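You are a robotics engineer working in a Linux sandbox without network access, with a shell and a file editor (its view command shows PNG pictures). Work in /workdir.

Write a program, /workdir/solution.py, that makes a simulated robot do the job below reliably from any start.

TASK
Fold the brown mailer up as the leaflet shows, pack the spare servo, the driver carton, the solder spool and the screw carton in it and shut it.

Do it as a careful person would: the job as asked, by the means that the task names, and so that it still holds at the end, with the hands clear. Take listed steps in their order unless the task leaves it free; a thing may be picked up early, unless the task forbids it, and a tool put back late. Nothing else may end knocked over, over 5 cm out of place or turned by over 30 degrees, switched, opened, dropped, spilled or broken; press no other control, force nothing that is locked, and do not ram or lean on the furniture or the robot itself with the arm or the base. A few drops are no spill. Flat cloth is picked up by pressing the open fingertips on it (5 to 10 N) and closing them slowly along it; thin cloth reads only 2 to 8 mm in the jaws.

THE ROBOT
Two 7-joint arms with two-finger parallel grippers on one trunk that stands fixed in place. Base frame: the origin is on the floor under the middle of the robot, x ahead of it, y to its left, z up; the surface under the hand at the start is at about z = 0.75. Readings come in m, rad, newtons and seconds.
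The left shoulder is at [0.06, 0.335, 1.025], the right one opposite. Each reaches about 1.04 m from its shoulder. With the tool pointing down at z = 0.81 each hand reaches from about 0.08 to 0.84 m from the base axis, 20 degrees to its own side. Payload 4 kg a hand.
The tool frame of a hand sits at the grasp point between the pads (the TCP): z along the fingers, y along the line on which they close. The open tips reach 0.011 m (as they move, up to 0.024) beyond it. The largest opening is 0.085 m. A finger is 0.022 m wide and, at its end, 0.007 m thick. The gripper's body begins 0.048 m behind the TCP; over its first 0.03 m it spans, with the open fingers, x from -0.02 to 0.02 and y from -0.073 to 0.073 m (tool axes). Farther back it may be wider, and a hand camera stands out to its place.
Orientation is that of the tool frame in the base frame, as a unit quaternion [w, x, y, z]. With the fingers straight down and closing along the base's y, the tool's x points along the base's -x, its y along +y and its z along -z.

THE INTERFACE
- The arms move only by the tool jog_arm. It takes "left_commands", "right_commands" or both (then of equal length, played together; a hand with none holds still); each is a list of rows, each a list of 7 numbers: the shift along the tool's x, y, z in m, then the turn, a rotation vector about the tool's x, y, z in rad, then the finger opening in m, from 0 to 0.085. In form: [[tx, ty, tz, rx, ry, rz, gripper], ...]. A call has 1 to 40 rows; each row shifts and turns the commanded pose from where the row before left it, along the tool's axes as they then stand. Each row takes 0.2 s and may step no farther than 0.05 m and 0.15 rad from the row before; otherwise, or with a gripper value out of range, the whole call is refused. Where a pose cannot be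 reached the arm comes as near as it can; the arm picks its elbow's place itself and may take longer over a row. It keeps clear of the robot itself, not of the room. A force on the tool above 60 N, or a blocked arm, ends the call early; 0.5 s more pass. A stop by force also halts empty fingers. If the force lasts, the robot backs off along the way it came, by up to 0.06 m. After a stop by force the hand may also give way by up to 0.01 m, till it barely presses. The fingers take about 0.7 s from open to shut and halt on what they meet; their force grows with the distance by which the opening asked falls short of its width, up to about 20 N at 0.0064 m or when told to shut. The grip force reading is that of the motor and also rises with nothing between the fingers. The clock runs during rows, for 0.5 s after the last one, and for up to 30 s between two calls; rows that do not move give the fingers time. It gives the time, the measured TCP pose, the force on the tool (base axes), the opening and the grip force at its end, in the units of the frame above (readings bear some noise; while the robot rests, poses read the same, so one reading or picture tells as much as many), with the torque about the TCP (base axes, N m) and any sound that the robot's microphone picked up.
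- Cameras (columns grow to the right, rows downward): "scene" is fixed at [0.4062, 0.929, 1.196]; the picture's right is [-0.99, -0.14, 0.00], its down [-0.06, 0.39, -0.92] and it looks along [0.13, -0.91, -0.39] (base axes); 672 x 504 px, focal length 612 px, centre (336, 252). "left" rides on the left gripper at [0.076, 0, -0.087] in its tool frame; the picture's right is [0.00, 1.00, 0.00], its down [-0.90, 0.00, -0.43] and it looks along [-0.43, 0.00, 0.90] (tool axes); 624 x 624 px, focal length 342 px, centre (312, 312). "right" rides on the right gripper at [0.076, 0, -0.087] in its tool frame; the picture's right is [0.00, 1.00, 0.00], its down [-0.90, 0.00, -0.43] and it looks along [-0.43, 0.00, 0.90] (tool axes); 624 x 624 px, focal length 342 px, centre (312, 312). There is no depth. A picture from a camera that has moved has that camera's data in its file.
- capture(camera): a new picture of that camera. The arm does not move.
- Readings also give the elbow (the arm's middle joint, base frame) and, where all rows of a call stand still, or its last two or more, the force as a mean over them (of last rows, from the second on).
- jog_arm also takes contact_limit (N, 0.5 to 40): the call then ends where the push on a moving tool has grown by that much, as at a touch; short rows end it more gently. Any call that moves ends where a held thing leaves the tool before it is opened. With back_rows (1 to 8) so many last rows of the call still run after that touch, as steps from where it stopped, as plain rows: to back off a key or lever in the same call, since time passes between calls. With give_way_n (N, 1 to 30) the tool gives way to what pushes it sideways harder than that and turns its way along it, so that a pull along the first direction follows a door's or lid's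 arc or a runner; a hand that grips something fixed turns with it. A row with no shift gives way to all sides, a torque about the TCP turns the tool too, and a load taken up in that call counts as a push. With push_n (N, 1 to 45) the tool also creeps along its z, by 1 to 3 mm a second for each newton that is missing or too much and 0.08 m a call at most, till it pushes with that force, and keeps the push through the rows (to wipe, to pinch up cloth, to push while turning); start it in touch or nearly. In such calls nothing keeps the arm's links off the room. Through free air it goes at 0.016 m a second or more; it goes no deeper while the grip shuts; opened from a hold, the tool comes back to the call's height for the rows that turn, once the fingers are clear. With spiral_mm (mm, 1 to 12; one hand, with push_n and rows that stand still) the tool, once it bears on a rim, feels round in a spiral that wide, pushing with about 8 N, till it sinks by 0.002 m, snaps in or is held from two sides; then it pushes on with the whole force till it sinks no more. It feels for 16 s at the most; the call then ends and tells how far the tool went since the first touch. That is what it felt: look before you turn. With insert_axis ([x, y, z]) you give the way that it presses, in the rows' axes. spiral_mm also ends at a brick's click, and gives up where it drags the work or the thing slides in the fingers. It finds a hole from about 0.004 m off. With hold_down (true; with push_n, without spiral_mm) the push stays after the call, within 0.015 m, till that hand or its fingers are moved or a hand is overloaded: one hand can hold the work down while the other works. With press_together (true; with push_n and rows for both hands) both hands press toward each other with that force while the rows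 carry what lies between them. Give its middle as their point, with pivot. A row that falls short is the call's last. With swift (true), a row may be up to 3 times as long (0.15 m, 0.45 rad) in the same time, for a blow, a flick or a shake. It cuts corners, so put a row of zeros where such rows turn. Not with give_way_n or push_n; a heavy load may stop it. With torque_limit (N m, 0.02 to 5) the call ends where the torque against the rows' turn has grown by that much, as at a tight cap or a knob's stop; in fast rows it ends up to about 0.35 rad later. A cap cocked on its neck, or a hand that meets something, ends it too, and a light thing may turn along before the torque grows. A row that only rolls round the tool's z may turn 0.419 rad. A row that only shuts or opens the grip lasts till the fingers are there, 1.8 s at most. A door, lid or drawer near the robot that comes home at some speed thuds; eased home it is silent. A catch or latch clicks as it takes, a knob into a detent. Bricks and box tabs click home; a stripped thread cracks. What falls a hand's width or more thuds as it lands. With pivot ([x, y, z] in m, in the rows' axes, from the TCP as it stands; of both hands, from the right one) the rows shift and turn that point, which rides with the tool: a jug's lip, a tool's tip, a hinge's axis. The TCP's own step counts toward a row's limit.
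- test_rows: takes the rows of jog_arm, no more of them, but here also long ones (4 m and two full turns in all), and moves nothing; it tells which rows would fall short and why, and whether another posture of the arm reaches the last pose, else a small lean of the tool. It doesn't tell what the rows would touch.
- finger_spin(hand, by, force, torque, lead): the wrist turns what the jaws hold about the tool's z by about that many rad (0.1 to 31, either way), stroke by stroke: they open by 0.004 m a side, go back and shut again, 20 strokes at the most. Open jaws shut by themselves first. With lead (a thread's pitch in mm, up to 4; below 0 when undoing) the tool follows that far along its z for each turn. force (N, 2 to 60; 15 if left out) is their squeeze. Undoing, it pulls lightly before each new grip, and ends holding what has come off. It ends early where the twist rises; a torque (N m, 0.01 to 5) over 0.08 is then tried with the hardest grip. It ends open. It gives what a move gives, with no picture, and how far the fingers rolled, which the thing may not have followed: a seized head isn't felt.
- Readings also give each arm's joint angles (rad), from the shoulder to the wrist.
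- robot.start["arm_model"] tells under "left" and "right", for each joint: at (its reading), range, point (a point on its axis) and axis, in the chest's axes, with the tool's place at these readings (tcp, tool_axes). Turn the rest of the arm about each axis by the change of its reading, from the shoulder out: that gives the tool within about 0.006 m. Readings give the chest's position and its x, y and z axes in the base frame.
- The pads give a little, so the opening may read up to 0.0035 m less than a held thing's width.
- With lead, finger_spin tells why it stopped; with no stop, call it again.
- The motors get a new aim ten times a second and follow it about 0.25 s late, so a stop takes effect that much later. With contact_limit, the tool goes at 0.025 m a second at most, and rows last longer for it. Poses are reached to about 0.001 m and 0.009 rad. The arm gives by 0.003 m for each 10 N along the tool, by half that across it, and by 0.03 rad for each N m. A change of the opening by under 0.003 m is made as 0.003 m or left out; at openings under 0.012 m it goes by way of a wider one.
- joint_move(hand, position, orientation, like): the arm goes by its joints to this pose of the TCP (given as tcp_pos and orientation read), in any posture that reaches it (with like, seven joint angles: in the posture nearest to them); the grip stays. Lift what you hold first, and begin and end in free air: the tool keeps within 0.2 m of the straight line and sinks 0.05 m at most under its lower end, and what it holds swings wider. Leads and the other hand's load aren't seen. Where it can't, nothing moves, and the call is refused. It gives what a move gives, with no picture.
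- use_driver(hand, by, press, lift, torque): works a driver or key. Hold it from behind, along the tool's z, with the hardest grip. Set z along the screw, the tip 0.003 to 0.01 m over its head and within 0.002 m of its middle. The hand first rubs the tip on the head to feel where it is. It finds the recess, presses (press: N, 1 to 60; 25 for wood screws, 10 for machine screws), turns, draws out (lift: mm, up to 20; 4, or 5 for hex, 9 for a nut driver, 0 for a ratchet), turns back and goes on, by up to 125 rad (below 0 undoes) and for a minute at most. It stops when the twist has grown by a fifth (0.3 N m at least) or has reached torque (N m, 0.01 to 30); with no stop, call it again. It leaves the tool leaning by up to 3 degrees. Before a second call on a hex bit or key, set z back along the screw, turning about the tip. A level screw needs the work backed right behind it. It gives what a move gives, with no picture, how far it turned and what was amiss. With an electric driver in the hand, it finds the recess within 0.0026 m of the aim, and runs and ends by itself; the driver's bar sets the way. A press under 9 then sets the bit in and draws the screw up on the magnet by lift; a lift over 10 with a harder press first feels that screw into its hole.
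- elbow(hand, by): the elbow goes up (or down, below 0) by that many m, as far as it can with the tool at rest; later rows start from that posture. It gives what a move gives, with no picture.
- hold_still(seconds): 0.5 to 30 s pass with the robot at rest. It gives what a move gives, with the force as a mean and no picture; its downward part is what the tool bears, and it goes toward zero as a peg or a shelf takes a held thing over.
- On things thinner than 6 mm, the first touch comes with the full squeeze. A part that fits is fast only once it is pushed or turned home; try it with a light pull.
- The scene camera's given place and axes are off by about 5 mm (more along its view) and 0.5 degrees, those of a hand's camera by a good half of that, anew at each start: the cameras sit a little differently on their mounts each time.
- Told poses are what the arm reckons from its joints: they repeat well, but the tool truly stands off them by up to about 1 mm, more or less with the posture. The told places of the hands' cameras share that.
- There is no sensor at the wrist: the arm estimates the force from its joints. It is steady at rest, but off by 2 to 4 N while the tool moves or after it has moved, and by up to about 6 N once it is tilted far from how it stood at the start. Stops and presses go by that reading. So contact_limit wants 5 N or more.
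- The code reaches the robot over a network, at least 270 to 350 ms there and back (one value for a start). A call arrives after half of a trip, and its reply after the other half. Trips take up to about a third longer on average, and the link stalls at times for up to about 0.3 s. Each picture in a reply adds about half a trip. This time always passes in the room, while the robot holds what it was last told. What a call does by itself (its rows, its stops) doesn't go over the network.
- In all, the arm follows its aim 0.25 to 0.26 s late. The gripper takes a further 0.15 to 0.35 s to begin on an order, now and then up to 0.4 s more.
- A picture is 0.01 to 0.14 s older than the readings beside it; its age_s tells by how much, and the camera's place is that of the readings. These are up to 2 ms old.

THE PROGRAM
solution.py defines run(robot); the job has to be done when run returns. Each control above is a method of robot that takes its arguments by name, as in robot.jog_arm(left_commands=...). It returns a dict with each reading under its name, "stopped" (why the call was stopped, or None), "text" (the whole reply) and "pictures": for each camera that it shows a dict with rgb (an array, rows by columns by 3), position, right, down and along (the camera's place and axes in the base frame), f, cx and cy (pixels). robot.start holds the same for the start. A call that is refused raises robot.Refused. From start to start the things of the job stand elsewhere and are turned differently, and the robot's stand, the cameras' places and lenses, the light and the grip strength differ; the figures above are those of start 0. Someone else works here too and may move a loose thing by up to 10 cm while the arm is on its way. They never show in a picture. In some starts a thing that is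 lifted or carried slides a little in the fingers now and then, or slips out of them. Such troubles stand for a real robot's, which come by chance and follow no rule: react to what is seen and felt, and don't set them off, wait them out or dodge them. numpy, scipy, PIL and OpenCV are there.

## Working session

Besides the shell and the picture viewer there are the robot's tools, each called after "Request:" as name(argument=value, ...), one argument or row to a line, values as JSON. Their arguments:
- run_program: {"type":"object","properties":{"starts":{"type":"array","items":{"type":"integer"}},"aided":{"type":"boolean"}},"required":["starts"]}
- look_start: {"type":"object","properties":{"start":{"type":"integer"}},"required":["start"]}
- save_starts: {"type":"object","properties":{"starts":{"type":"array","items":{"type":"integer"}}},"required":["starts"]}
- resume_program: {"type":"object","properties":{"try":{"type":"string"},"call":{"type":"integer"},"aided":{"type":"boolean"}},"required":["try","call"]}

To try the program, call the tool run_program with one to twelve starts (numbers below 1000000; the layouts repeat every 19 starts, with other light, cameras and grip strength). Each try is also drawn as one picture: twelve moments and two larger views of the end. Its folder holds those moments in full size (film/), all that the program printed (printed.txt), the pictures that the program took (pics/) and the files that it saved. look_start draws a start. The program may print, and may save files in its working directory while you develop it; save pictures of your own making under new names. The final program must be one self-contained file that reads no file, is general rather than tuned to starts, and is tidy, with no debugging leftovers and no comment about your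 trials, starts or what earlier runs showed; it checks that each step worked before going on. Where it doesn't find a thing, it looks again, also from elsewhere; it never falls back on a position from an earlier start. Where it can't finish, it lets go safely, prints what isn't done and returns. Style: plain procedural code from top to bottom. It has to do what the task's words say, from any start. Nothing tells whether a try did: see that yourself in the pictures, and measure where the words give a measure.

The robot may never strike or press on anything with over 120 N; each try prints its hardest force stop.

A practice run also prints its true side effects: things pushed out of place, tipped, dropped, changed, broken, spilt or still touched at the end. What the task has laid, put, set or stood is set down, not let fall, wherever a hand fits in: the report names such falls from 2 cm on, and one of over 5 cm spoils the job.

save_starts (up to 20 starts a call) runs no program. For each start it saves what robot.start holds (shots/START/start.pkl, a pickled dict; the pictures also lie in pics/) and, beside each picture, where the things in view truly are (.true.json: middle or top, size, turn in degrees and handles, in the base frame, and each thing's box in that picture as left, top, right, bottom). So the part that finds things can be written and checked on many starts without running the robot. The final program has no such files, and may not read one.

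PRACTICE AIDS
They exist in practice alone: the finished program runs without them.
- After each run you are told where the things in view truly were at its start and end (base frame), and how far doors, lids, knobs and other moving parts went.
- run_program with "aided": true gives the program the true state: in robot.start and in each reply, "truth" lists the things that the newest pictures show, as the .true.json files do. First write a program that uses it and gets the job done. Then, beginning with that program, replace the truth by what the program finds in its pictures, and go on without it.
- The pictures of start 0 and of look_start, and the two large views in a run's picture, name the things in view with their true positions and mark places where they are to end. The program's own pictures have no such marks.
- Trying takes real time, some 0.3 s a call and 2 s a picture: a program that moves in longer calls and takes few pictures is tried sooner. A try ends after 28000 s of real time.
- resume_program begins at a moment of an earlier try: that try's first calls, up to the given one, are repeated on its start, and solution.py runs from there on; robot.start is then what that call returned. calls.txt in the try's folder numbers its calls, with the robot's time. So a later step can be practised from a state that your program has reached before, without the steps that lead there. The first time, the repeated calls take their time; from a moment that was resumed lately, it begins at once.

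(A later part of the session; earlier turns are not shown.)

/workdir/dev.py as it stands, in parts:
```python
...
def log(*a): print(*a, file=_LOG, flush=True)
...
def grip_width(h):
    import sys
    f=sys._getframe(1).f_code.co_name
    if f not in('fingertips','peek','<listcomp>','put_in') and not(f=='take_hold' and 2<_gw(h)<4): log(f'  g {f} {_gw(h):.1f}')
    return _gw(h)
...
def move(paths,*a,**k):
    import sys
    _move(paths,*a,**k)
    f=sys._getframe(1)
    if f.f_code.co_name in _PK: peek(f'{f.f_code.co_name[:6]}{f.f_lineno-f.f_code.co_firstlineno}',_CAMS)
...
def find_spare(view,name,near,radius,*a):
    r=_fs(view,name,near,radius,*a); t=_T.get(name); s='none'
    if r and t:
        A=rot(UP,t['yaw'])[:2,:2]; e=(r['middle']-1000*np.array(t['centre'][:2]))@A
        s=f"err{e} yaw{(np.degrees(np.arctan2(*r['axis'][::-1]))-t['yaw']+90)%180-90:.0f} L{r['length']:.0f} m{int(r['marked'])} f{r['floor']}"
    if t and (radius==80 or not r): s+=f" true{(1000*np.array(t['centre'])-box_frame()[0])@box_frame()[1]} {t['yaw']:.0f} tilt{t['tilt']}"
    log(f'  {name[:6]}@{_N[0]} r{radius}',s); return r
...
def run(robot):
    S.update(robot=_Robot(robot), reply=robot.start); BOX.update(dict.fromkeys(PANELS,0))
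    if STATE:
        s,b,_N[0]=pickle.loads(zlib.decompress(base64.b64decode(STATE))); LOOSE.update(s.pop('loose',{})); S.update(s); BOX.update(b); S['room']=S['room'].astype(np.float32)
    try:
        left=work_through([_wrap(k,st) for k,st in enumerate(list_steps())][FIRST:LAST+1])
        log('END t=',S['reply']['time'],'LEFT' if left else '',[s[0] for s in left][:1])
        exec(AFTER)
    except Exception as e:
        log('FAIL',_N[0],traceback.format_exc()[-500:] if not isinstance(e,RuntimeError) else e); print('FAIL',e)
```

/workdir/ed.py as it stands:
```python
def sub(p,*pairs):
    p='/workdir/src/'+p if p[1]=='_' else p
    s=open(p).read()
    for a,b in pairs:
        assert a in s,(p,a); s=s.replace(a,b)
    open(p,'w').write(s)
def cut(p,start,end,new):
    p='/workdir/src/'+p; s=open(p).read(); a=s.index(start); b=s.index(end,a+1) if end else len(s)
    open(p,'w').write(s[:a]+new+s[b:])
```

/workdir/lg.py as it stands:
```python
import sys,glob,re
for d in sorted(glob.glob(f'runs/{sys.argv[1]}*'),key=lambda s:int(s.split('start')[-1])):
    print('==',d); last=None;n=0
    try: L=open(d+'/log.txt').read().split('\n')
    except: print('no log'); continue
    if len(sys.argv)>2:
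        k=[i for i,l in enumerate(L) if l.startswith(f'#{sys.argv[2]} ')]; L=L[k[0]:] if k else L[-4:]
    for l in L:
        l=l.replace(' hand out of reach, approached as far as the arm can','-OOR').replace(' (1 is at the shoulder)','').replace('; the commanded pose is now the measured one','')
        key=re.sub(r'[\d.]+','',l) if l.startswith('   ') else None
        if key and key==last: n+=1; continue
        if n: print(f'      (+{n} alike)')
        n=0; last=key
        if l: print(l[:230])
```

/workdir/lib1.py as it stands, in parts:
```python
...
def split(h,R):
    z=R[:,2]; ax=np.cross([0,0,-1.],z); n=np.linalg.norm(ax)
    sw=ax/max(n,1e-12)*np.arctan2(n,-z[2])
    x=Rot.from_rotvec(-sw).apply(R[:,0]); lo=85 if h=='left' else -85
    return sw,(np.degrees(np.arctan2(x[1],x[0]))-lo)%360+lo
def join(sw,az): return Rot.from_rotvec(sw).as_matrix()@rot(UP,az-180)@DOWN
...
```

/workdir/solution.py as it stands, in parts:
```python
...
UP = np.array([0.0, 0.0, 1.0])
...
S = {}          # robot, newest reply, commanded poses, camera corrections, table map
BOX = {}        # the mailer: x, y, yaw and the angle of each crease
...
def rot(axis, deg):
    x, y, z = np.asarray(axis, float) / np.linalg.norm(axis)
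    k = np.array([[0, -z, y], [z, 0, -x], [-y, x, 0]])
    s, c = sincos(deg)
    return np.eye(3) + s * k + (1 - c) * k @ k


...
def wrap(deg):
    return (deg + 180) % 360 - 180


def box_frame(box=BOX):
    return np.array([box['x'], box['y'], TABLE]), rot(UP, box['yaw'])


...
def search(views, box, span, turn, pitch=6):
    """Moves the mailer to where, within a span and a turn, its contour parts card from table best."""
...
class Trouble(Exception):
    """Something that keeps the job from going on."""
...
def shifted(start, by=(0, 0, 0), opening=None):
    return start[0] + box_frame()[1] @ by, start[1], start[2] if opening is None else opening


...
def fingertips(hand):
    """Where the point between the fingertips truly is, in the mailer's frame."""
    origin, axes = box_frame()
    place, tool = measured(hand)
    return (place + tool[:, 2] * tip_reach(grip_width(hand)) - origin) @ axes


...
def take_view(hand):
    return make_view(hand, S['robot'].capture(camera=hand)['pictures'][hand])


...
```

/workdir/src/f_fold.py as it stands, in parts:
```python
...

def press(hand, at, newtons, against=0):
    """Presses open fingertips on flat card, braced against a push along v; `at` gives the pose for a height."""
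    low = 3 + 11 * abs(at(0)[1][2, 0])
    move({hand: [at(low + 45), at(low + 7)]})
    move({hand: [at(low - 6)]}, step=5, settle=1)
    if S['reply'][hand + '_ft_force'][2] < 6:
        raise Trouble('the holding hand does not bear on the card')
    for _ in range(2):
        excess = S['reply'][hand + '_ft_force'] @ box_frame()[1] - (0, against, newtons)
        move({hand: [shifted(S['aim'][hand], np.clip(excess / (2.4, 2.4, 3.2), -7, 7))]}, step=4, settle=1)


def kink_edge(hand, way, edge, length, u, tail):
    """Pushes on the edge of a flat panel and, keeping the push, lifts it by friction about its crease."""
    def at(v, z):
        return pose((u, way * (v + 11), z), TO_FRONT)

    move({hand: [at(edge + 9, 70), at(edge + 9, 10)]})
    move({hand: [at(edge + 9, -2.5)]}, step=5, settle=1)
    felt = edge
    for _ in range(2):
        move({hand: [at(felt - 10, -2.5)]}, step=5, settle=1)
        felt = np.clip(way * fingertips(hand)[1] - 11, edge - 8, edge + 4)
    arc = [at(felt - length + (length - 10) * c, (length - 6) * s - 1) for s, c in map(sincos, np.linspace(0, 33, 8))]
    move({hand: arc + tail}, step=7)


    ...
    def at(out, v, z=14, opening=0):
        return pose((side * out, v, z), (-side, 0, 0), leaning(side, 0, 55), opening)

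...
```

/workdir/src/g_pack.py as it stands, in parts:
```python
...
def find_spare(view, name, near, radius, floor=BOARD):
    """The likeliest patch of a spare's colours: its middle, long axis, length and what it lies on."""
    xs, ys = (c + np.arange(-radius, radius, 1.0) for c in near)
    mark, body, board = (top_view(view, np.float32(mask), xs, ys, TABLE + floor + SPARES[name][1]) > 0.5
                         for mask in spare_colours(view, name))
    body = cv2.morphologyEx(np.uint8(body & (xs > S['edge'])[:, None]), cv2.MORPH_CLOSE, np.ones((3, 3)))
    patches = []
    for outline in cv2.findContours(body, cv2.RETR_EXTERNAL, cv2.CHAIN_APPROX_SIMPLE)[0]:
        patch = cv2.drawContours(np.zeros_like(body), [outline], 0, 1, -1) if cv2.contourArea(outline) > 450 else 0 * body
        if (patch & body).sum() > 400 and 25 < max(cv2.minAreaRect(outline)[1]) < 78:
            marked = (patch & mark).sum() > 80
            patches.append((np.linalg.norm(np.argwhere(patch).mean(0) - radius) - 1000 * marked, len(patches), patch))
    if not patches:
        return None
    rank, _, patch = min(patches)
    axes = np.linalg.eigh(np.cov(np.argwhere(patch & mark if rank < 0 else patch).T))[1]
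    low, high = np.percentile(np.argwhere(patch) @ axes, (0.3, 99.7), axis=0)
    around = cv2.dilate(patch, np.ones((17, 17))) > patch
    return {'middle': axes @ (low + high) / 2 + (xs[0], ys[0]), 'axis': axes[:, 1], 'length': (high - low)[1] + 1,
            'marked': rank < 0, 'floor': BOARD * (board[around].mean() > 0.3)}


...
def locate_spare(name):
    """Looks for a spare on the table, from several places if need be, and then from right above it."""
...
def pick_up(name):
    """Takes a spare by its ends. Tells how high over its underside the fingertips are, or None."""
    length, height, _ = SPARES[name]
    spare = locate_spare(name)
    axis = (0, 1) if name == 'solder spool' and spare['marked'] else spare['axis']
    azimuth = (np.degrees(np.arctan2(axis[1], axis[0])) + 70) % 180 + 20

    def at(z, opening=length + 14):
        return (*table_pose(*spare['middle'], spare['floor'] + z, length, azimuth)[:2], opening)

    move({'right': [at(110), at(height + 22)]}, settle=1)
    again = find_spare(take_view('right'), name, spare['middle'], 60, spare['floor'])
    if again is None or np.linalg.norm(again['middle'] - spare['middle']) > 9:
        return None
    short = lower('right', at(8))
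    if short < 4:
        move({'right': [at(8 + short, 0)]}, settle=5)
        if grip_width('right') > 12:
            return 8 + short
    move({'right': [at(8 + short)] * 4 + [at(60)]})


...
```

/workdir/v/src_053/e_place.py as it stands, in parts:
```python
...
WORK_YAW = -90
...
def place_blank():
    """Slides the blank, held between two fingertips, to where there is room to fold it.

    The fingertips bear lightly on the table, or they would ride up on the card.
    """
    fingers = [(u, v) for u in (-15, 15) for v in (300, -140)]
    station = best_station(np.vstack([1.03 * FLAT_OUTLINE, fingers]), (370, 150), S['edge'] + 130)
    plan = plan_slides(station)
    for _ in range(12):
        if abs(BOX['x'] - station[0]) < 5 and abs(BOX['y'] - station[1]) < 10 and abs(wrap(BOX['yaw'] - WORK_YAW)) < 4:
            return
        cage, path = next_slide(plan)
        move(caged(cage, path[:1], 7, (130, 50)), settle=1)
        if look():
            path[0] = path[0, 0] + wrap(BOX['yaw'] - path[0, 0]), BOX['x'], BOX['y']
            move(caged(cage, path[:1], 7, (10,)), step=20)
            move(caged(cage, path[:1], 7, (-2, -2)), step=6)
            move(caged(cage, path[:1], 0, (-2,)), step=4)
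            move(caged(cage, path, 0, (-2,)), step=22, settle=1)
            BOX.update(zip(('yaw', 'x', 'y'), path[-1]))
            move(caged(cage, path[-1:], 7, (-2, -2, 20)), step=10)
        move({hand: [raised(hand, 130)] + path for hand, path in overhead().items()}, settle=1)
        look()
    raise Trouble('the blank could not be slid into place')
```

```bash
cd /workdir && for s in 12 14; do python3 lg.py 054_start$s 2 | sed -n '1,/^#4/p' | cut -c1-150 | grep -v "^#"; done; python3 lg.py 054_start6 | sed -n '1,/^#2/p' | cut -c1-120 | head -24; python3 lg.py 054_start14 12 | head -14 | cut -c1-150; python3 lg.py 054_start4 13 | head -12 | cut -c1-200;  python3 lg.py 054_start2 13 | cut -c1-200
```

```text
== runs/054_start12
 look@45 q0.99 (422,157,-89)  err 0.5,0.5,0.3 | 
  press left [-0.1  4.  25.8] [-2.  20.8  8.1]
  kinked [-2.  21.   8.1] F[-0.1  4.2 25.6] [ 24.1 -92.1  48.8] F[-0.6 -0.2  0.1]
 look@60 q0.83 (421,158,-89) FW~6 err 1.1,0.5,0.3 | FW=4
  press left [-0.3  5.8 24.5] [-2.3 21.2  7.9]
  kinked [-2.2 21.2  7.8] F[-0.2  5.9 24.4] [ 24.5 -95.   47.1] F[ 1.1 -4.   0. ]
 look@75 q0.94 (420,158,-89) FW~83 err 0.8,0.5,0.3 | FW=87 LFE=-12 RFE=-12
TROUBLE 80 <run_path>.Trouble: the holding hand does not bear on the card
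 peek trouble err 1.8,-1.5,0.3 | FW=107 l:[ -1.9 271.5 141.9] F[ 0.3  0.7 -0.9] g0.0 r:[ -1.7 -13.3   7.2] F[3.2 1.  5.6] g85.5
  g back_off 0.0
  g back_off 85.5
 look@88 q0.8 (424,157,-88) BW~1 LID~-2 TF~1 err 0.4,0.5,0.4 | FW=87
  press right [ 0.6 -0.  14.6] [ -0.3 -11.3   5.7]
  kinked [  0.7 218.8  28.1] F[2.1 5.1 0.2] [ -1.1 -19.6   5.7] F[ 3.  -9.2 15.2]
   !!103 stopped in row 3 (right hand): LTT
 look@107 q0.84 (424,155,-86) TF~49 LID~-2 err 1.1,0.4,0.1 | TF=50
  press right [ 2.1 -1.4 22.1] [166.5   1.3   7. ]
  g raise_back_wall 2.7
  g raise_back_wall 2.7
   !!124 stopped in row 3 (right hand): LTT
 look@127 q0.66 (424,155,-86) BW~92 FW~81 err -0.4,0.2,0.0 | LBE=-28 RBE=-28
== runs/054_start14
 look@44 q0.97 (342,201,-89)  err -0.8,0.5,0.8 | 
  press left [-0.9  5.6 28.3] [ 1.2 20.3  8.2]
  kinked [ 1.4 20.7  8.1] F[-0.4  6.2 27.6] [ 24.2 -97.3  49.3] F[  0.6 -10.4   4.3]
 look@59 q0.92 (343,201,-89) FW~77 err -1.6,0.6,0.1 | FW=86 LFE=-11 RFE=-11
TROUBLE 64 <run_path>.Trouble: the holding hand does not bear on the card
 peek trouble err -0.6,-0.4,0.1 | FW=110 l:[  1.1 270.7 139.7] F[-0.1  0.7  0.6] g0.0 r:[ -1.4 -11.3   7.5] F[-0.5 -3.1  4.1] g86.0
  g back_off 0.0
  g back_off 86.0
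 look@73 q0.71 (347,196,-87) BW~1 LID~-2 TF~1 err -0.0,0.0,0.7 | 
  press right [ 1.  -2.1 15. ] [ -1.  -10.8   7. ]
  kinked [ -0.1 217.3  24. ] F[-0.3  5.  -0.3] [ -4.1 -22.6   6.7] F[  1.4 -13.2  16. ]
   !!88 stopped in row 3 (right hand): LTT
 look@92 q0.66 (348,192,-84) TF~44 LID~-1 err 2.2,-0.6,0.9 | FW=87 TF=45
  press right [ 0.3 -4.8 21.9] [167.8  -0.4   8.1]
  g raise_back_wall 3.2
  g raise_back_wall 3.2
   !!109 stopped in row 3 (right hand): LTT
 look@112 q0.68 (346,194,-84) BW~91 FW~83 err -0.4,-0.4,0.4 | LBE=-26
== runs/054_start6
#0 find the flat mailer call 0 t=0
 edge 288.0 err 0.1,-0.8,-0.4 | 
#1 slide it to where there is room call 28 t=56
 look@33 q0.86 (440,160,-169)  err -1.5,-0.4,-0.6 | 
 look@41 q0.95 (424,151,-93) MOVED  err -1.0,0.0,0.5 | 
 look@44 q0.92 (424,151,-92)  err -1.0,0.2,0.6 | 
 look@52 q0.95 (424,151,-92) MOVED  err -1.1,-0.2,-0.3 | 
 look@55 q0.9 (424,151,-92)  err -1.1,-0.0,-0.2 | 
 look@63 q0.95 (424,151,-92) MOVED  err -1.1,-0.2,-0.4 | 
 look@66 q0.93 (424,151,-92)  err -1.0,-0.1,-0.3 | 
 look@74 q0.94 (424,151,-92) MOVED  err -1.0,0.2,0.6 | 
 look@77 q0.91 (424,151,-92)  err -1.0,0.3,0.6 | 
 look@85 q0.95 (424,151,-92) MOVED  err -1.0,0.1,0.5 | 
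 look@88 q0.92 (424,151,-92)  err -1.0,0.1,0.7 | 
 look@96 q0.94 (424,151,-92) MOVED  err -0.9,0.1,0.5 | 
 look@99 q0.92 (424,151,-92)  err -1.1,0.3,0.6 | 
 look@107 q0.95 (424,151,-92) MOVED  err -0.8,0.0,0.5 | 
 look@110 q0.92 (424,151,-92)  err -1.1,0.2,0.7 | 
 look@118 q0.94 (424,151,-92) MOVED  err -1.0,-0.0,0.6 | 
 look@121 q0.92 (424,151,-92)  err -0.9,0.2,0.6 | 
 look@129 q0.95 (424,151,-92) MOVED  err -0.8,0.1,0.6 | 
 look@132 q0.91 (424,151,-92)  err -1.0,0.2,0.7 | 
 look@140 q0.94 (424,151,-92) MOVED  err -1.1,-0.0,0.6 | 
== runs/054_start14
#12 pack the screw carton call 331 t=733
  screw @334 r330 err[1.2 0.3] yaw-0 L51 m1 f6
  screw @336 r150 err[ 0.3 -0.6] yaw1 L50 m1 f6
  screw @338 r60 err[  4.2 -10. ] yaw32 L57 m1 f6
  screw @340 r330 err[0.8 0.4] yaw1 L51 m1 f6
  screw @342 r150 err[ 0.5 -0.7] yaw0 L50 m1 f6
  screw @344 r60 err[  4.5 -10.3] yaw32 L57 m1 f6
  screw @346 r330 err[0.7 0.5] yaw-3 L52 m1 f6
  screw @348 r150 err[ 0.7 -0.8] yaw0 L50 m1 f6
  screw @350 r60 err[  4.6 -10.6] yaw31 L57 m1 f6
  screw @352 r330 err[0.6 0.4] yaw2 L51 m1 f6
  screw @354 r150 err[ 0.4 -0.7] yaw1 L50 m1 f6
  screw @356 r60 err[  4.8 -10.2] yaw33 L58 m1 f6
== runs/054_start4
#13 shut the lid call 313 t=714
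 look@316 q0.99 (382,171,-89) BW~89 LID~-38 LOW~88 ROW~88 TF~35 err 0.5,0.4,-0.1 | 
   !!319 heard: click, click
   !!325 stopped in row 17 (left hand): the force on the tool passed its limit at 62 N (the readings are from after the stop)
TROUBLE 325 <run_path>.Trouble: a move was stopped: stopped in row 17 (left hand): the force on the tool passed its limit at 62 N (t
 peek trouble err 6.5,65.3,-0.1 tilt18 | BW=90 LID=50 RIW=99 RWT=80 TF=75 l:[ -7.  -50.3  88.2] F[ 0.3 -3.1  9.7] g85.2 r:[ 82.8 -11.3  54. ] F[1.5 0.4 3. ] g0.0
  g back_off 85.2
  g back_off 0.0
 look@333 q0.97 (323,178,-89) MOVED BW~89 LID~7 LOW~89 ROW~90 TF~33 err -0.4,0.5,0.2 | LID=22 TF=53
#13 shut the lid call 333 t=760
 look@337 q0.8 (323,178,-88) BW~100 LID~-22 LOW~88 ROW~88 TF~59 err 0.1,-0.0,0.6 | 
== runs/054_start2
#13 shut the lid call 337 t=742
 look@340 q0.93 (379,169,-90) BW~90 LID~-37 LOW~89 ROW~89 TF~41 err 0.1,-0.0,-0.3 | 
   !!343 heard: click, click
 look@353 q0.94 (363,175,-91) MOVED BW~91 LID~91 LOW~87 ROW~88 TF~90 err 0.7,-0.6,-0.6 | 
END t= 783.5  []
```

```bash
cd /workdir && ls runs/054_start14/pics | sed -n '1,4p;$p'; ls runs/054_start14/pics | wc -l; python3 - <<'E'
import glob,json,cv2,numpy as np
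fs=sorted(glob.glob('runs/054_start14/pics/*right.png'))
print(fs[-4:]); print(open(fs[-1].replace('.png','.json')).read()[:600])
ims=[cv2.imread(f) for f in fs[-4:-1]]
cv2.imwrite('v/a.png',np.hstack(ims)[:,:,:][:460])
E
```

```text
000_left.json
000_left.png
000_right.json
000_right.png
547_right.png
344
['runs/054_start14/pics/535_right.png', 'runs/054_start14/pics/537_right.png', 'runs/054_start14/pics/539_right.png', 'runs/054_start14/pics/547_right.png']
{"position": [0.3473, 0.0351, 1.0868], "right": [-0.0029, 1.0, -0.0027], "down": [0.901, 0.0038, 0.4338], "along": [0.4338, -0.0012, -0.901], "f": 342.0, "cx": 312.0, "cy": 312.0, "age_s": 0.072}
```

View /workdir/v/a.png

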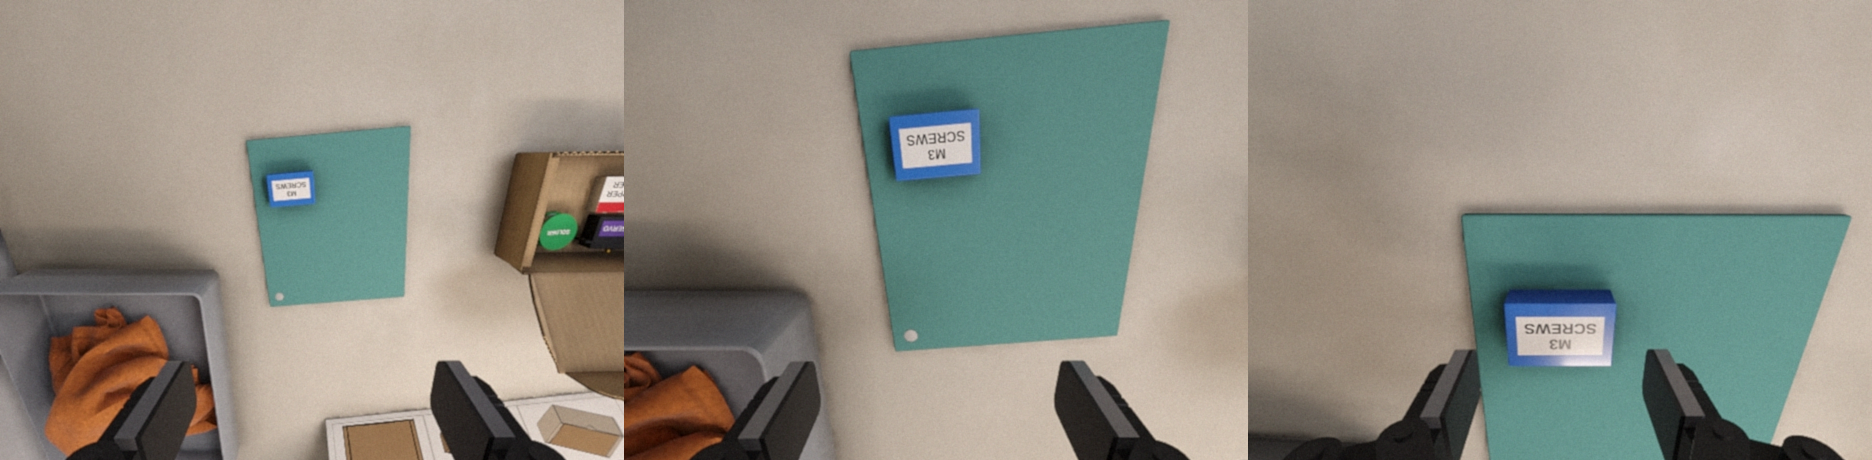

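```bash
cd /workdir && cat > mk.py <<'E'
"mk.py [last] | mk.py RUN:first:last ... : dev build (state chosen by the robot's time)"
import sys,glob,re
src=''.join(open(f).read() for f in sorted(glob.glob('src/[a-x]_*.py')))
last=99; states=[]
for a in sys.argv[1:]:
    if ':' not in a: last=int(a); continue
    run,first,l=a.split(':'); d=glob.glob(f'runs/{run}')[0]
    line=[x for x in open(f'{d}/log.txt') if x.startswith(f'#{first} ')][0]; print(d,line.strip())
    states.append((float(re.search(r't=(\d+)',line).group(1)),int(first),int(l),open(f'{d}/state{first}.txt').read()))
open('solution.py','w').write(src+open('dev.py').read()+open('steps.py').read()+f'\nLAST={last}\nSTATES={states!r}\n')
compile(open('solution.py').read(),'s','exec')
E
python3 - <<'E'
from ed import *
sub('dev.py',("""    if STATE:
""","""    global LAST; FIRST=0
    if STATES and robot.start['time']>1:
        _,FIRST,LAST,STATE=min(STATES,key=lambda s:abs(s[0]-robot.start['time']))
"""),("if f not in('fingertips',","if f not in('back_off','raise_back_wall','fingertips',"))
sub('g_pack.py',("""        patch = cv2.drawContours(np.zeros_like(body), [outline], 0, 1, -1) if cv2.contourArea(outline) > 450 else 0 * body
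        if (patch & body).sum() > 400 and 25 < max(cv2.minAreaRect(outline)[1]) < 78:
            marked = (patch & mark).sum() > 80
            patches.append((np.linalg.norm(np.argwhere(patch).mean(0) - radius) - 1000 * marked, len(patches), patch))
""","""        if 25 < max(cv2.minAreaRect(outline)[1]) < 78:
            patch = cv2.fillConvexPoly(np.zeros_like(body), cv2.convexHull(outline), 1)
            away = np.linalg.norm(np.argwhere(patch).mean(0) - radius)
            if (patch & body).sum() > 350:
                patches.append((away - 1000 * ((patch & mark).sum() > 80), len(patches), patch))
"""),
("""    axes = np.linalg.eigh(np.cov(np.argwhere(patch & mark if rank < 0 else patch).T))[1]
""","""    _, sides, turn = cv2.minAreaRect(np.float32(np.argwhere(patch & mark if rank < 0 else patch)))
    axes = rot(UP, turn + 90 * (sides[0] > sides[1]))[:2, :2]
"""),
("""    spare = locate_spare(name)
    axis""","""    seen_before = S.get(name, np.inf)
    spare = locate_spare(name)
    axis"""),
("""    again = find_spare(take_view('right'), name, spare['middle'], 60, spare['floor'])
    if again is None or np.linalg.norm(again['middle'] - spare['middle']) > 9:
        return None
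""","""    if np.linalg.norm(spare['middle'] - seen_before) > 4:
        again = find_spare(take_view('right'), name, spare['middle'], 60, spare['floor'])
        if again is None or np.linalg.norm(again['middle'] - spare['middle']) > 9:
            return None
"""))
sub('e_place.py',("    for _ in range(12):\n        if abs(BOX['x'] - station[0]) < 5 and abs(BOX['y'] - station[1]) < 10 and abs(wrap(BOX['yaw'] - WORK_YAW)) < 4:",
"    for n in range(12):\n        off = np.array([BOX['x'] - station[0], BOX['y'] - station[1], wrap(BOX['yaw'] - WORK_YAW)])\n        if (np.abs(off) < np.array([5, 10, 4]) * (1 + n / 3)).all():"))
cut('f_fold.py','def press','def kink_edge','''def press(hand, at, newtons, against=0):
    """Presses open fingertips on flat card, braced against a push along v; `at` gives the pose for a height."""
    low = 3 + 11 * abs(at(0)[1][2, 0])
    move({hand: [at(low + 45), at(low + 7)]})
    move({hand: [at(low - 6)]}, step=5, settle=1)
    for _ in range(4):
        excess = S['reply'][hand + '_ft_force'] @ box_frame()[1] - (0, against, newtons)
        if np.abs(excess[1:]).max() < 3:
            break
        move({hand: [shifted(S['aim'][hand], np.clip(excess / (2.4, 2.2, 2.9), -6, 6))]}, step=4, settle=1)
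    if S['reply'][hand + '_ft_force'][2] < newtons / 2 or fingertips(hand)[2] > low + 5:
        raise Trouble('the holding hand does not bear on the card')


''')
E
for s in 2 4; do python3 lg.py 054_start$s 7 | sed -n '1,/^#8/p' | grep -B1 "g fold_w" | cut -c1-150; done
cat > steps.py <<'E'
AFTER=''; MAXREC=1
_PK+=['fold_wing','shut_lid','kink_edge']; _CAMS=['scene','right']
E
python3 mk.py 054_start14:7:7 054_start4:13:13 054_start12:2:2
```

```text
 look@207 q0.82 (375,319,-90) BW~89 LID~3 LOW~89 ROW~89 err 0.2,-1.6,0.3 | RFE=90 RIW=102 ROW=90
  g fold_wing 7.5
   !!197 heard: click, click
  g fold_wing 7.2
runs/054_start14 #7 lock the right side wall and fold the right wing call 186 t=454
runs/054_start4 #13 shut the lid call 313 t=714
runs/054_start12 #2 fold up the front wall call 41 t=93
```

Request:
resume_program(
  try="054_start4",
  call=313,
  aided=true,
)

```text
start 4: the program ran to its end; ended at 779 s after 43 calls; force stops 0; side effects: none; picture: runs/055_start4/film.png
truly, at the start (base frame, m): brown mailer middle [0.403, 0.151, 0.751], turned -27.0 degrees; spare servo middle [0.276, -0.123, 0.766], turned 18.0 degrees; brown mailer inside top [0.405, 0.154, 0.753], turned -27.0 degrees; driver carton middle [0.356, -0.097, 0.764], turned 18.0 degrees; solder spool middle [0.303, -0.208, 0.765], turned 18.0 degrees; screw carton middle [0.383, -0.183, 0.764], turned 18.0 degrees; orange t-shirt middle [0.615, -0.414, 0.789], its own corners (two of the hem, then the upper outer ends) [[0.62, -0.333, 0.756], [0.638, -0.409, 0.755], [0.517, -0.43, 0.755], [0.688, -0.353, 0.757]], the middle of its top edge [0.562, -0.506, 0.756], 17% lying open; brown mailer back wall middle [0.441, 0.224, 0.751], turned to -0.0 degrees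 (shut 90.0, open 0.0); shirt tub middle [0.605, -0.405, 0.79], turned 180.0 degrees; brown mailer left back ear middle [0.348, 0.271, 0.751], turned to 0.0 degrees (shut 90.0, open 0.0); picking board middle [0.329, -0.153, 0.753], turned 18.0 degrees; brown mailer left outer wall middle [0.303, 0.202, 0.751], turned to -0.0 degrees (shut 90.0, open 0.0); brown mailer right back ear middle [0.533, 0.176, 0.751], turned to 0.0 degrees (shut 90.0, open 0.0); brown mailer lid middle [0.479, 0.297, 0.751], turned to -0.0 degrees (shut 90.0, open 0.0); brown mailer right outer wall middle [0.503, 0.099, 0.751], turned to -0.0 degrees (shut 90.0, open 0.0); brown mailer front wall middle [0.365, 0.077, 0.751], turned to 0.0 degrees (shut 90.0, open 0.0)
truly, at the end (base frame, m): brown mailer middle [0.4, 0.18, 0.751], turned -90.0 degrees; driver carton middle [0.397, 0.214, 0.761], turned 90.0 degrees; screw carton middle [0.396, 0.147, 0.761], turned 92.0 degrees; brown mailer right lid wing middle [0.398, 0.111, 0.824], turned to 97.5 degrees (shut 90.0, open 0.0); brown mailer right wall top middle [0.4, 0.1, 0.81], turned to 80.1 degrees (shut 90.0, open 0.0); brown mailer left lid wing middle [0.397, 0.249, 0.824], turned to 98.1 degrees (shut 90.0, open 0.0); brown mailer left wall top middle [0.399, 0.26, 0.81], turned to 80.7 degrees (shut 90.0, open 0.0); brown mailer lid middle [0.41, 0.18, 0.841], turned to 52.5 degrees (shut 90.0, open 0.0); brown mailer tuck flap middle [0.343, 0.18, 0.87], turned to 39.8 degrees (shut 90.0, open 0.0); brown mailer right outer wall middle [0.4, 0.097, 0.781], turned to 89.6 degrees (shut 90.0, open 0.0); brown mailer right inner wall middle [0.4, 0.104, 0.782], turned to 99.1 degrees (shut 90.0, open 0.0); brown mailer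 left outer wall middle [0.399, 0.264, 0.781], turned to 89.6 degrees (shut 90.0, open 0.0); brown mailer left inner wall middle [0.399, 0.257, 0.782], turned to 98.5 degrees (shut 90.0, open 0.0); brown mailer back wall middle [0.453, 0.181, 0.781], turned to 91.3 degrees (shut 90.0, open 0.0); brown mailer front wall middle [0.346, 0.18, 0.78], turned to 91.0 degrees (shut 90.0, open 0.0); picking board middle [0.329, -0.153, 0.753], turned 18.0 degrees
truly, parts that move: brown mailer back wall turns from 90 (shut) to 0 (open) degrees: -0 at the start, -0 to 154.9 on the way, 91.3 at the end; brown mailer left back ear turns from 90 (shut) to 0 (open) degrees: 0 at the start, -54.2 to 148 on the way, 89.5 at the end; brown mailer left outer wall turns from 90 (shut) to 0 (open) degrees: -0 at the start, -0 to 90.4 on the way, 89.6 at the end; brown mailer right back ear turns from 90 (shut) to 0 (open) degrees: 0 at the start, -54.2 to 148.2 on the way, 89.5 at the end; brown mailer lid turns from 90 (shut) to 0 (open) degrees: -0 at the start, -40.7 to 87 on the way, 52.5 at the end; brown mailer right outer wall turns from 90 (shut) to 0 (open) degrees: -0 at the start, -0.1 to 90.5 on the way, 89.6 at the end; brown mailer front wall turns from 90 (shut) to 0 (open) degrees: 0 at the start, 0 to 145.6 on the way, 91 at the end; brown mailer right front ear turns from 90 (shut) to 0 (open) degrees: -0 at the start, -26 to 151.5 on the way, 89.5 at the end
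While trying to shut the lid: the lid is not shut with its flap inside
FAIL enough
```

Request:
resume_program(
  try="054_start14",
  call=186,
  aided=true,
)

```text
start 14: the program ran to its end; ended at 548 s after 46 calls; force stops 0; side effects: none; picture: runs/056_start14/film.png
truly, at the start (base frame, m): brown mailer middle [0.359, 0.238, 0.751], turned -83.0 degrees; spare servo middle [0.445, -0.059, 0.766], turned -85.0 degrees; brown mailer inside top [0.363, 0.238, 0.753], turned -83.0 degrees; driver carton middle [0.452, -0.142, 0.764], turned -85.0 degrees; solder spool middle [0.355, -0.066, 0.765], turned -85.0 degrees; screw carton middle [0.362, -0.15, 0.764], turned -85.0 degrees; brown mailer back wall middle [0.441, 0.248, 0.751], turned to -0.0 degrees (shut 90.0, open 0.0); brown mailer lid middle [0.522, 0.259, 0.751], turned to -0.0 degrees (shut 90.0, open 0.0); brown mailer left lid wing middle [0.511, 0.351, 0.751], turned to 0.0 degrees (shut 90.0, open 0.0); brown mailer left back ear middle [0.427, 0.351, 0.751], turned to 0.0 degrees (shut 90.0, open 0.0); brown mailer right lid wing middle [0.534, 0.166, 0.751], turned to 0.0 degrees (shut 90.0, open 0.0); brown mailer right back ear middle [0.453, 0.145, 0.751], turned to 0.0 degrees (shut 90.0, open 0.0); brown mailer tuck flap middle [0.599, 0.268, 0.751], turned to -0.0 degrees (shut 90.0, open 0.0); brown mailer left outer wall middle [0.345, 0.349, 0.751], turned to -0.0 degrees (shut 90.0, open 0.0); brown mailer right outer wall middle [0.373, 0.126, 0.751], turned to -0.0 degrees (shut 90.0, open 0.0); brown mailer left wall top middle [0.34, 0.382, 0.751], turned to 0.0 degrees (shut 90.0, open 0.0)
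truly, at the end (base frame, m): brown mailer middle [0.378, 0.322, 0.751], turned -87.0 degrees; spare servo middle [0.445, -0.059, 0.766], turned -85.0 degrees; brown mailer inside top [0.382, 0.322, 0.753], turned -87.0 degrees; driver carton middle [0.452, -0.142, 0.764], turned -85.0 degrees; solder spool middle [0.355, -0.066, 0.765], turned -85.0 degrees; screw carton middle [0.362, -0.15, 0.764], turned -85.0 degrees; brown mailer right lid wing middle [0.416, 0.238, 0.862], turned to 50.9 degrees (shut 90.0, open 0.0); brown mailer left lid wing middle [0.424, 0.417, 0.862], turned to 1.3 degrees (shut 90.0, open 0.0); brown mailer left wall top middle [0.375, 0.402, 0.81], turned to 78.3 degrees (shut 90.0, open 0.0); brown mailer right wall top middle [0.382, 0.242, 0.81], turned to 78.5 degrees (shut 90.0, open 0.0); brown mailer left front ear middle [0.345, 0.4, 0.779], turned to 89.5 degrees (shut 90.0, open 0.0); brown mailer right front ear middle [0.352, 0.24, 0.779], turned to 89.5 degrees (shut 90.0, open 0.0); brown mailer left outer wall middle [0.375, 0.405, 0.781], turned to 89.6 degrees (shut 90.0, open 0.0); brown mailer right outer wall middle [0.382, 0.238, 0.781], turned to 89.6 degrees (shut 90.0, open 0.0); brown mailer left inner wall middle [0.375, 0.398, 0.782], turned to 100.9 degrees (shut 90.0, open 0.0); brown mailer right inner wall middle [0.382, 0.245, 0.782], turned to 100.7 degrees (shut 90.0, open 0.0)
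truly, parts that move: brown mailer back wall turns from 90 (shut) to 0 (open) degrees: -0 at the start, -0 to 153.4 on the way, 91.3 at the end; brown mailer lid turns from 90 (shut) to 0 (open) degrees: -0 at the start, -1.8 to 6.1 on the way, 1 at the end; brown mailer left lid wing turns from 90 (shut) to 0 (open) degrees: 0 at the start, 0 to 8.9 on the way, 1.3 at the end; brown mailer left back ear turns from 90 (shut) to 0 (open) degrees: 0 at the start, -48.9 to 148 on the way, 89.5 at the end; brown mailer right lid wing turns from 90 (shut) to 0 (open) degrees: 0 at the start, 0 to 95.8 on the way, 50.9 at the end; brown mailer right back ear turns from 90 (shut) to 0 (open) degrees: 0 at the start, -48.9 to 149.8 on the way, 89.5 at the end; brown mailer tuck flap turns from 90 (shut) to 0 (open) degrees: -0 at the start, -31.2 to 89.6 on the way, 5 at the end; brown mailer left outer wall turns from 90 (shut) to 0 (open) degrees: -0 at the start, -0 to 90.5 on the way, 89.6 at the end
```

```bash
cd /workdir; python3 lg.py 055 | cut -c1-200; python3 lg.py 056 | grep -A12 "g roll_side" | cut -c1-200; ls runs/055_start4/pics runs/056_start14/pics | grep png | tr '\n' ' '; cat sheet.py
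```

```text
== runs/055_start4
#13 shut the lid call 313 t=716
 look@316 q0.99 (382,171,-89) BW~90 LID~-40 LOW~89 ROW~89 TF~35 err 0.8,0.3,-0.1 | LFE=90 LIW=99 LLW=98 LOW=90 LWT=80 RFE=90 RIW=101 RLW=98 ROW=90 RWT=78
 peek shut_l4 err 0.8,0.3,-0.1 | FW=90 LID=-38 RBE=90 TF=52 l:[ -8.8 108.1 135.8] F[ 0.7 -0.6 -0.7] g85.2 r:[ 88.6 -11.8  67.8] F[ 0.6 -0.4 -1.1] g0.0
   !!321 heard: click, click
 peek shut_l6 err 0.8,0.3,-0.1 | RWT=80 l:[ -9.7 108.  136.6] F[ 0.9 -1.  -0.3] g85.2 r:[ 82.9 -11.6  59.1] F[ 4.1 -3.3 11.9] g0.0
 peek shut_l7 err 7.0,12.2,-1.1 | LID=45 RIW=99 l:[-10.2 -64.3 120.5] F[1.3 0.1 0.6] g85.2 r:[ 82.6 -11.8  52.8] F[-0.3 -0.2 -0.9] g0.0
 peek shut_l9 err 7.0,14.2,-0.1 | LID=37 TF=72 l:[ -9.7 -44.3 123.8] F[0.7 0.2 6.7] g60.8 r:[ 82.6 -12.   52.8] F[ 0.1 -0.3 -0.8] g0.0
 peek shut_l10 err 6.9,8.2,-0.1 tilt18 | LID=70 l:[-10.1 -30.4 102.4] F[-1.1 -2.4  7.1] g60.8 r:[ 83.  -11.8  53. ] F[ 2.2  0.5 -1.3] g0.0
 peek shut_l11 err 6.9,3.2,-0.1 tilt30 | LID=80 TF=74 l:[-10.1 -16.6  99.2] F[-0.3 -1.7  9. ] g60.4 r:[ 83.1 -11.7  53.7] F[ 3.   0.7 -0.1] g0.0
 peek shut_l12 err 6.8,0.2,-0.1 tilt24 | LID=85 TF=66 l:[ -9.9 -21.4  90.9] F[-2.7 -5.8 20.5] g62.0 r:[ 83.5 -12.8  51.9] F[ 2.5  0.3 -2.6] g0.0
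 peek shut_l13 err 8.5,-19.8,-0.1 | LID=87 TF=31 l:[-10.  -64.8  62. ] F[-0.6  4.3 12.7] g86.0 r:[ 82.4 -12.1  52.9] F[ 0.1  0.2 -0.8] g0.0
 peek shut_l15 err 8.5,-17.8,0.9 | TF=40 l:[-194.4  -44.   131. ] F[ 1.5 -0.7 -1.5] g0.0 r:[169.2 -39.8 150.1] F[ 0.3 -0.5 -0.9] g0.0
 look@347 q0.99 (399,180,-90) MOVED BW~90 LID~54 LOW~88 ROW~87 TF~37 err -0.1,-1.0,0.2 | BW=91 LID=52
TROUBLE 347 <run_path>.Trouble: the lid is not shut with its flap inside
 peek trouble err -0.1,-1.0,0.2 |  l:[-184.9  -63.1  131. ] F[ 1.5 -0.7 -1.5] g0.0 r:[178.6 -54.3 150.1] F[ 0.3 -0.5 -0.9] g0.0
 look@356 q0.91 (400,180,-90) BW~91 LID~52 LOW~88 ROW~88 TF~36 err -0.5,-0.4,0.3 | 
FAIL 356 enough
  g roll_side 9.2
 look@212 q0.87 (376,320,-88) BW~89 LID~4 LOW~90 ROW~89 err -0.8,-2.1,1.3 | RFE=90 RIW=102 ROW=90
 peek fold_w10 err -0.8,-2.1,1.3 | RBE=90 RWT=78 l:[-15.9 -52.3   9.2] F[-0.7  1.4 25.1] g2.8 r:[112.9 109.9 100.1] F[-0.1 -5.  -3. ] g46.4
 peek fold_w11 err 4.1,-5.3,-1.7 tilt3 | BW=88 RLW=96 l:[-17.8 -49.8   9.3] F[-4.1 -0.5 25.7] g4.0 r:[51.4 55.3 96.8] F[ 8.9 -3.2 -6.5] g51.2
 peek fold_w13 err 4.2,-4.3,-1.7 tilt2 | RLW=92 l:[-18.2 -50.4   9. ] F[-4.7 -0.1 24.1] g3.6 r:[50.1 55.6 98.6] F[ 5.1 -3.4 -2. ] g34.0
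  g fold_wing 34.0
 peek fold_w15 err 2.2,-3.2,0.3 tilt2 | BW=91 RLW=51 l:[-17.9 -51.3   9.3] F[-3.6  0.5 25.1] g3.2 r:[157.1  48.  102.1] F[-2.4 -5.  -2.4] g46.4
 peek fold_w16 err 2.2,-3.2,0.3 | LID=2 l:[-17.7 -51.4   9.2] F[-3.   0.5 25.9] g3.2 r:[171.7 -39.1 151.7] F[-0.1 -2.6 -1.7] g0.0
 look@228 q0.95 (378,323,-88) BW~94 LID~1 LOW~90 ROW~90 RLW~95 err -0.7,-1.0,0.4 | 
 look@232 q0.83 (379,322,-87) BW~92 LID~0 LOW~89 ROW~92 err -0.1,1.3,-0.2 | 
END t= 546.9  []
360_right.png 362_left.png 363_right.png 366_scene.png 367_right.png 369_scene.png 370_right.png 372_scene.png 373_right.png 375_scene.png 376_right.png 378_scene.png 379_right.png 381_scene.png 382_right.png 384_scene.png 385_right.png 387_scene.png 388_right.png 391_scene.png 392_right.png 393_left.png 394_right.png 395_scene.png 402_left.png 403_right.png 223_right.png 225_left.png 226_right.png 231_right.png 251_right.png 253_scene.png 254_right.png 256_scene.png 257_right.png 259_scene.png 260_right.png 262_scene.png 263_right.png 265_scene.png 266_right.png 267_right.png 270_left.png 271_right.png import sys,glob
from PIL import Image
run,cam,n=sys.argv[1],sys.argv[2],int(sys.argv[3]); box=tuple(map(int,sys.argv[4].split(','))) if len(sys.argv)>4 else None
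fs=sorted(glob.glob(f'runs/{run}_*/pics/*_{cam}.png'))[-n:]
ims=[Image.open(f).convert('RGB') for f in fs]; ims=[m.crop(box) if box else m for m in ims]
w,h=ims[0].size; c=min(4,len(ims)); W=Image.new('RGB',(w*c,h*((len(ims)+c-1)//c)))
for i,m in enumerate(ims): W.paste(m,(w*(i%c),h*(i//c)))
W.save('v/a.png')
```

```bash
cd /workdir && python3 - <<'E'
import cv2,numpy as np
a=[cv2.imread(f'runs/056_start14/pics/{n}_right.png')[150:520,112:512] for n in (254,257,260)]
s=cv2.imread('runs/056_start14/pics/256_scene.png'); print(s.shape)
cv2.imwrite('v/a.png',np.hstack(a+[s[100:470,100:560]]))
a=[cv2.imread(f'runs/055_start4/pics/{n}_scene.png') for n in (369,372,375,378,381,384)]
cv2.imwrite('v/b.png',np.vstack([np.hstack([x[60:400,170:560] for x in a[:3]]),np.hstack([x[60:400,170:560] for x in a[3:]])]))
E
```

```text
(504, 672, 3)
```

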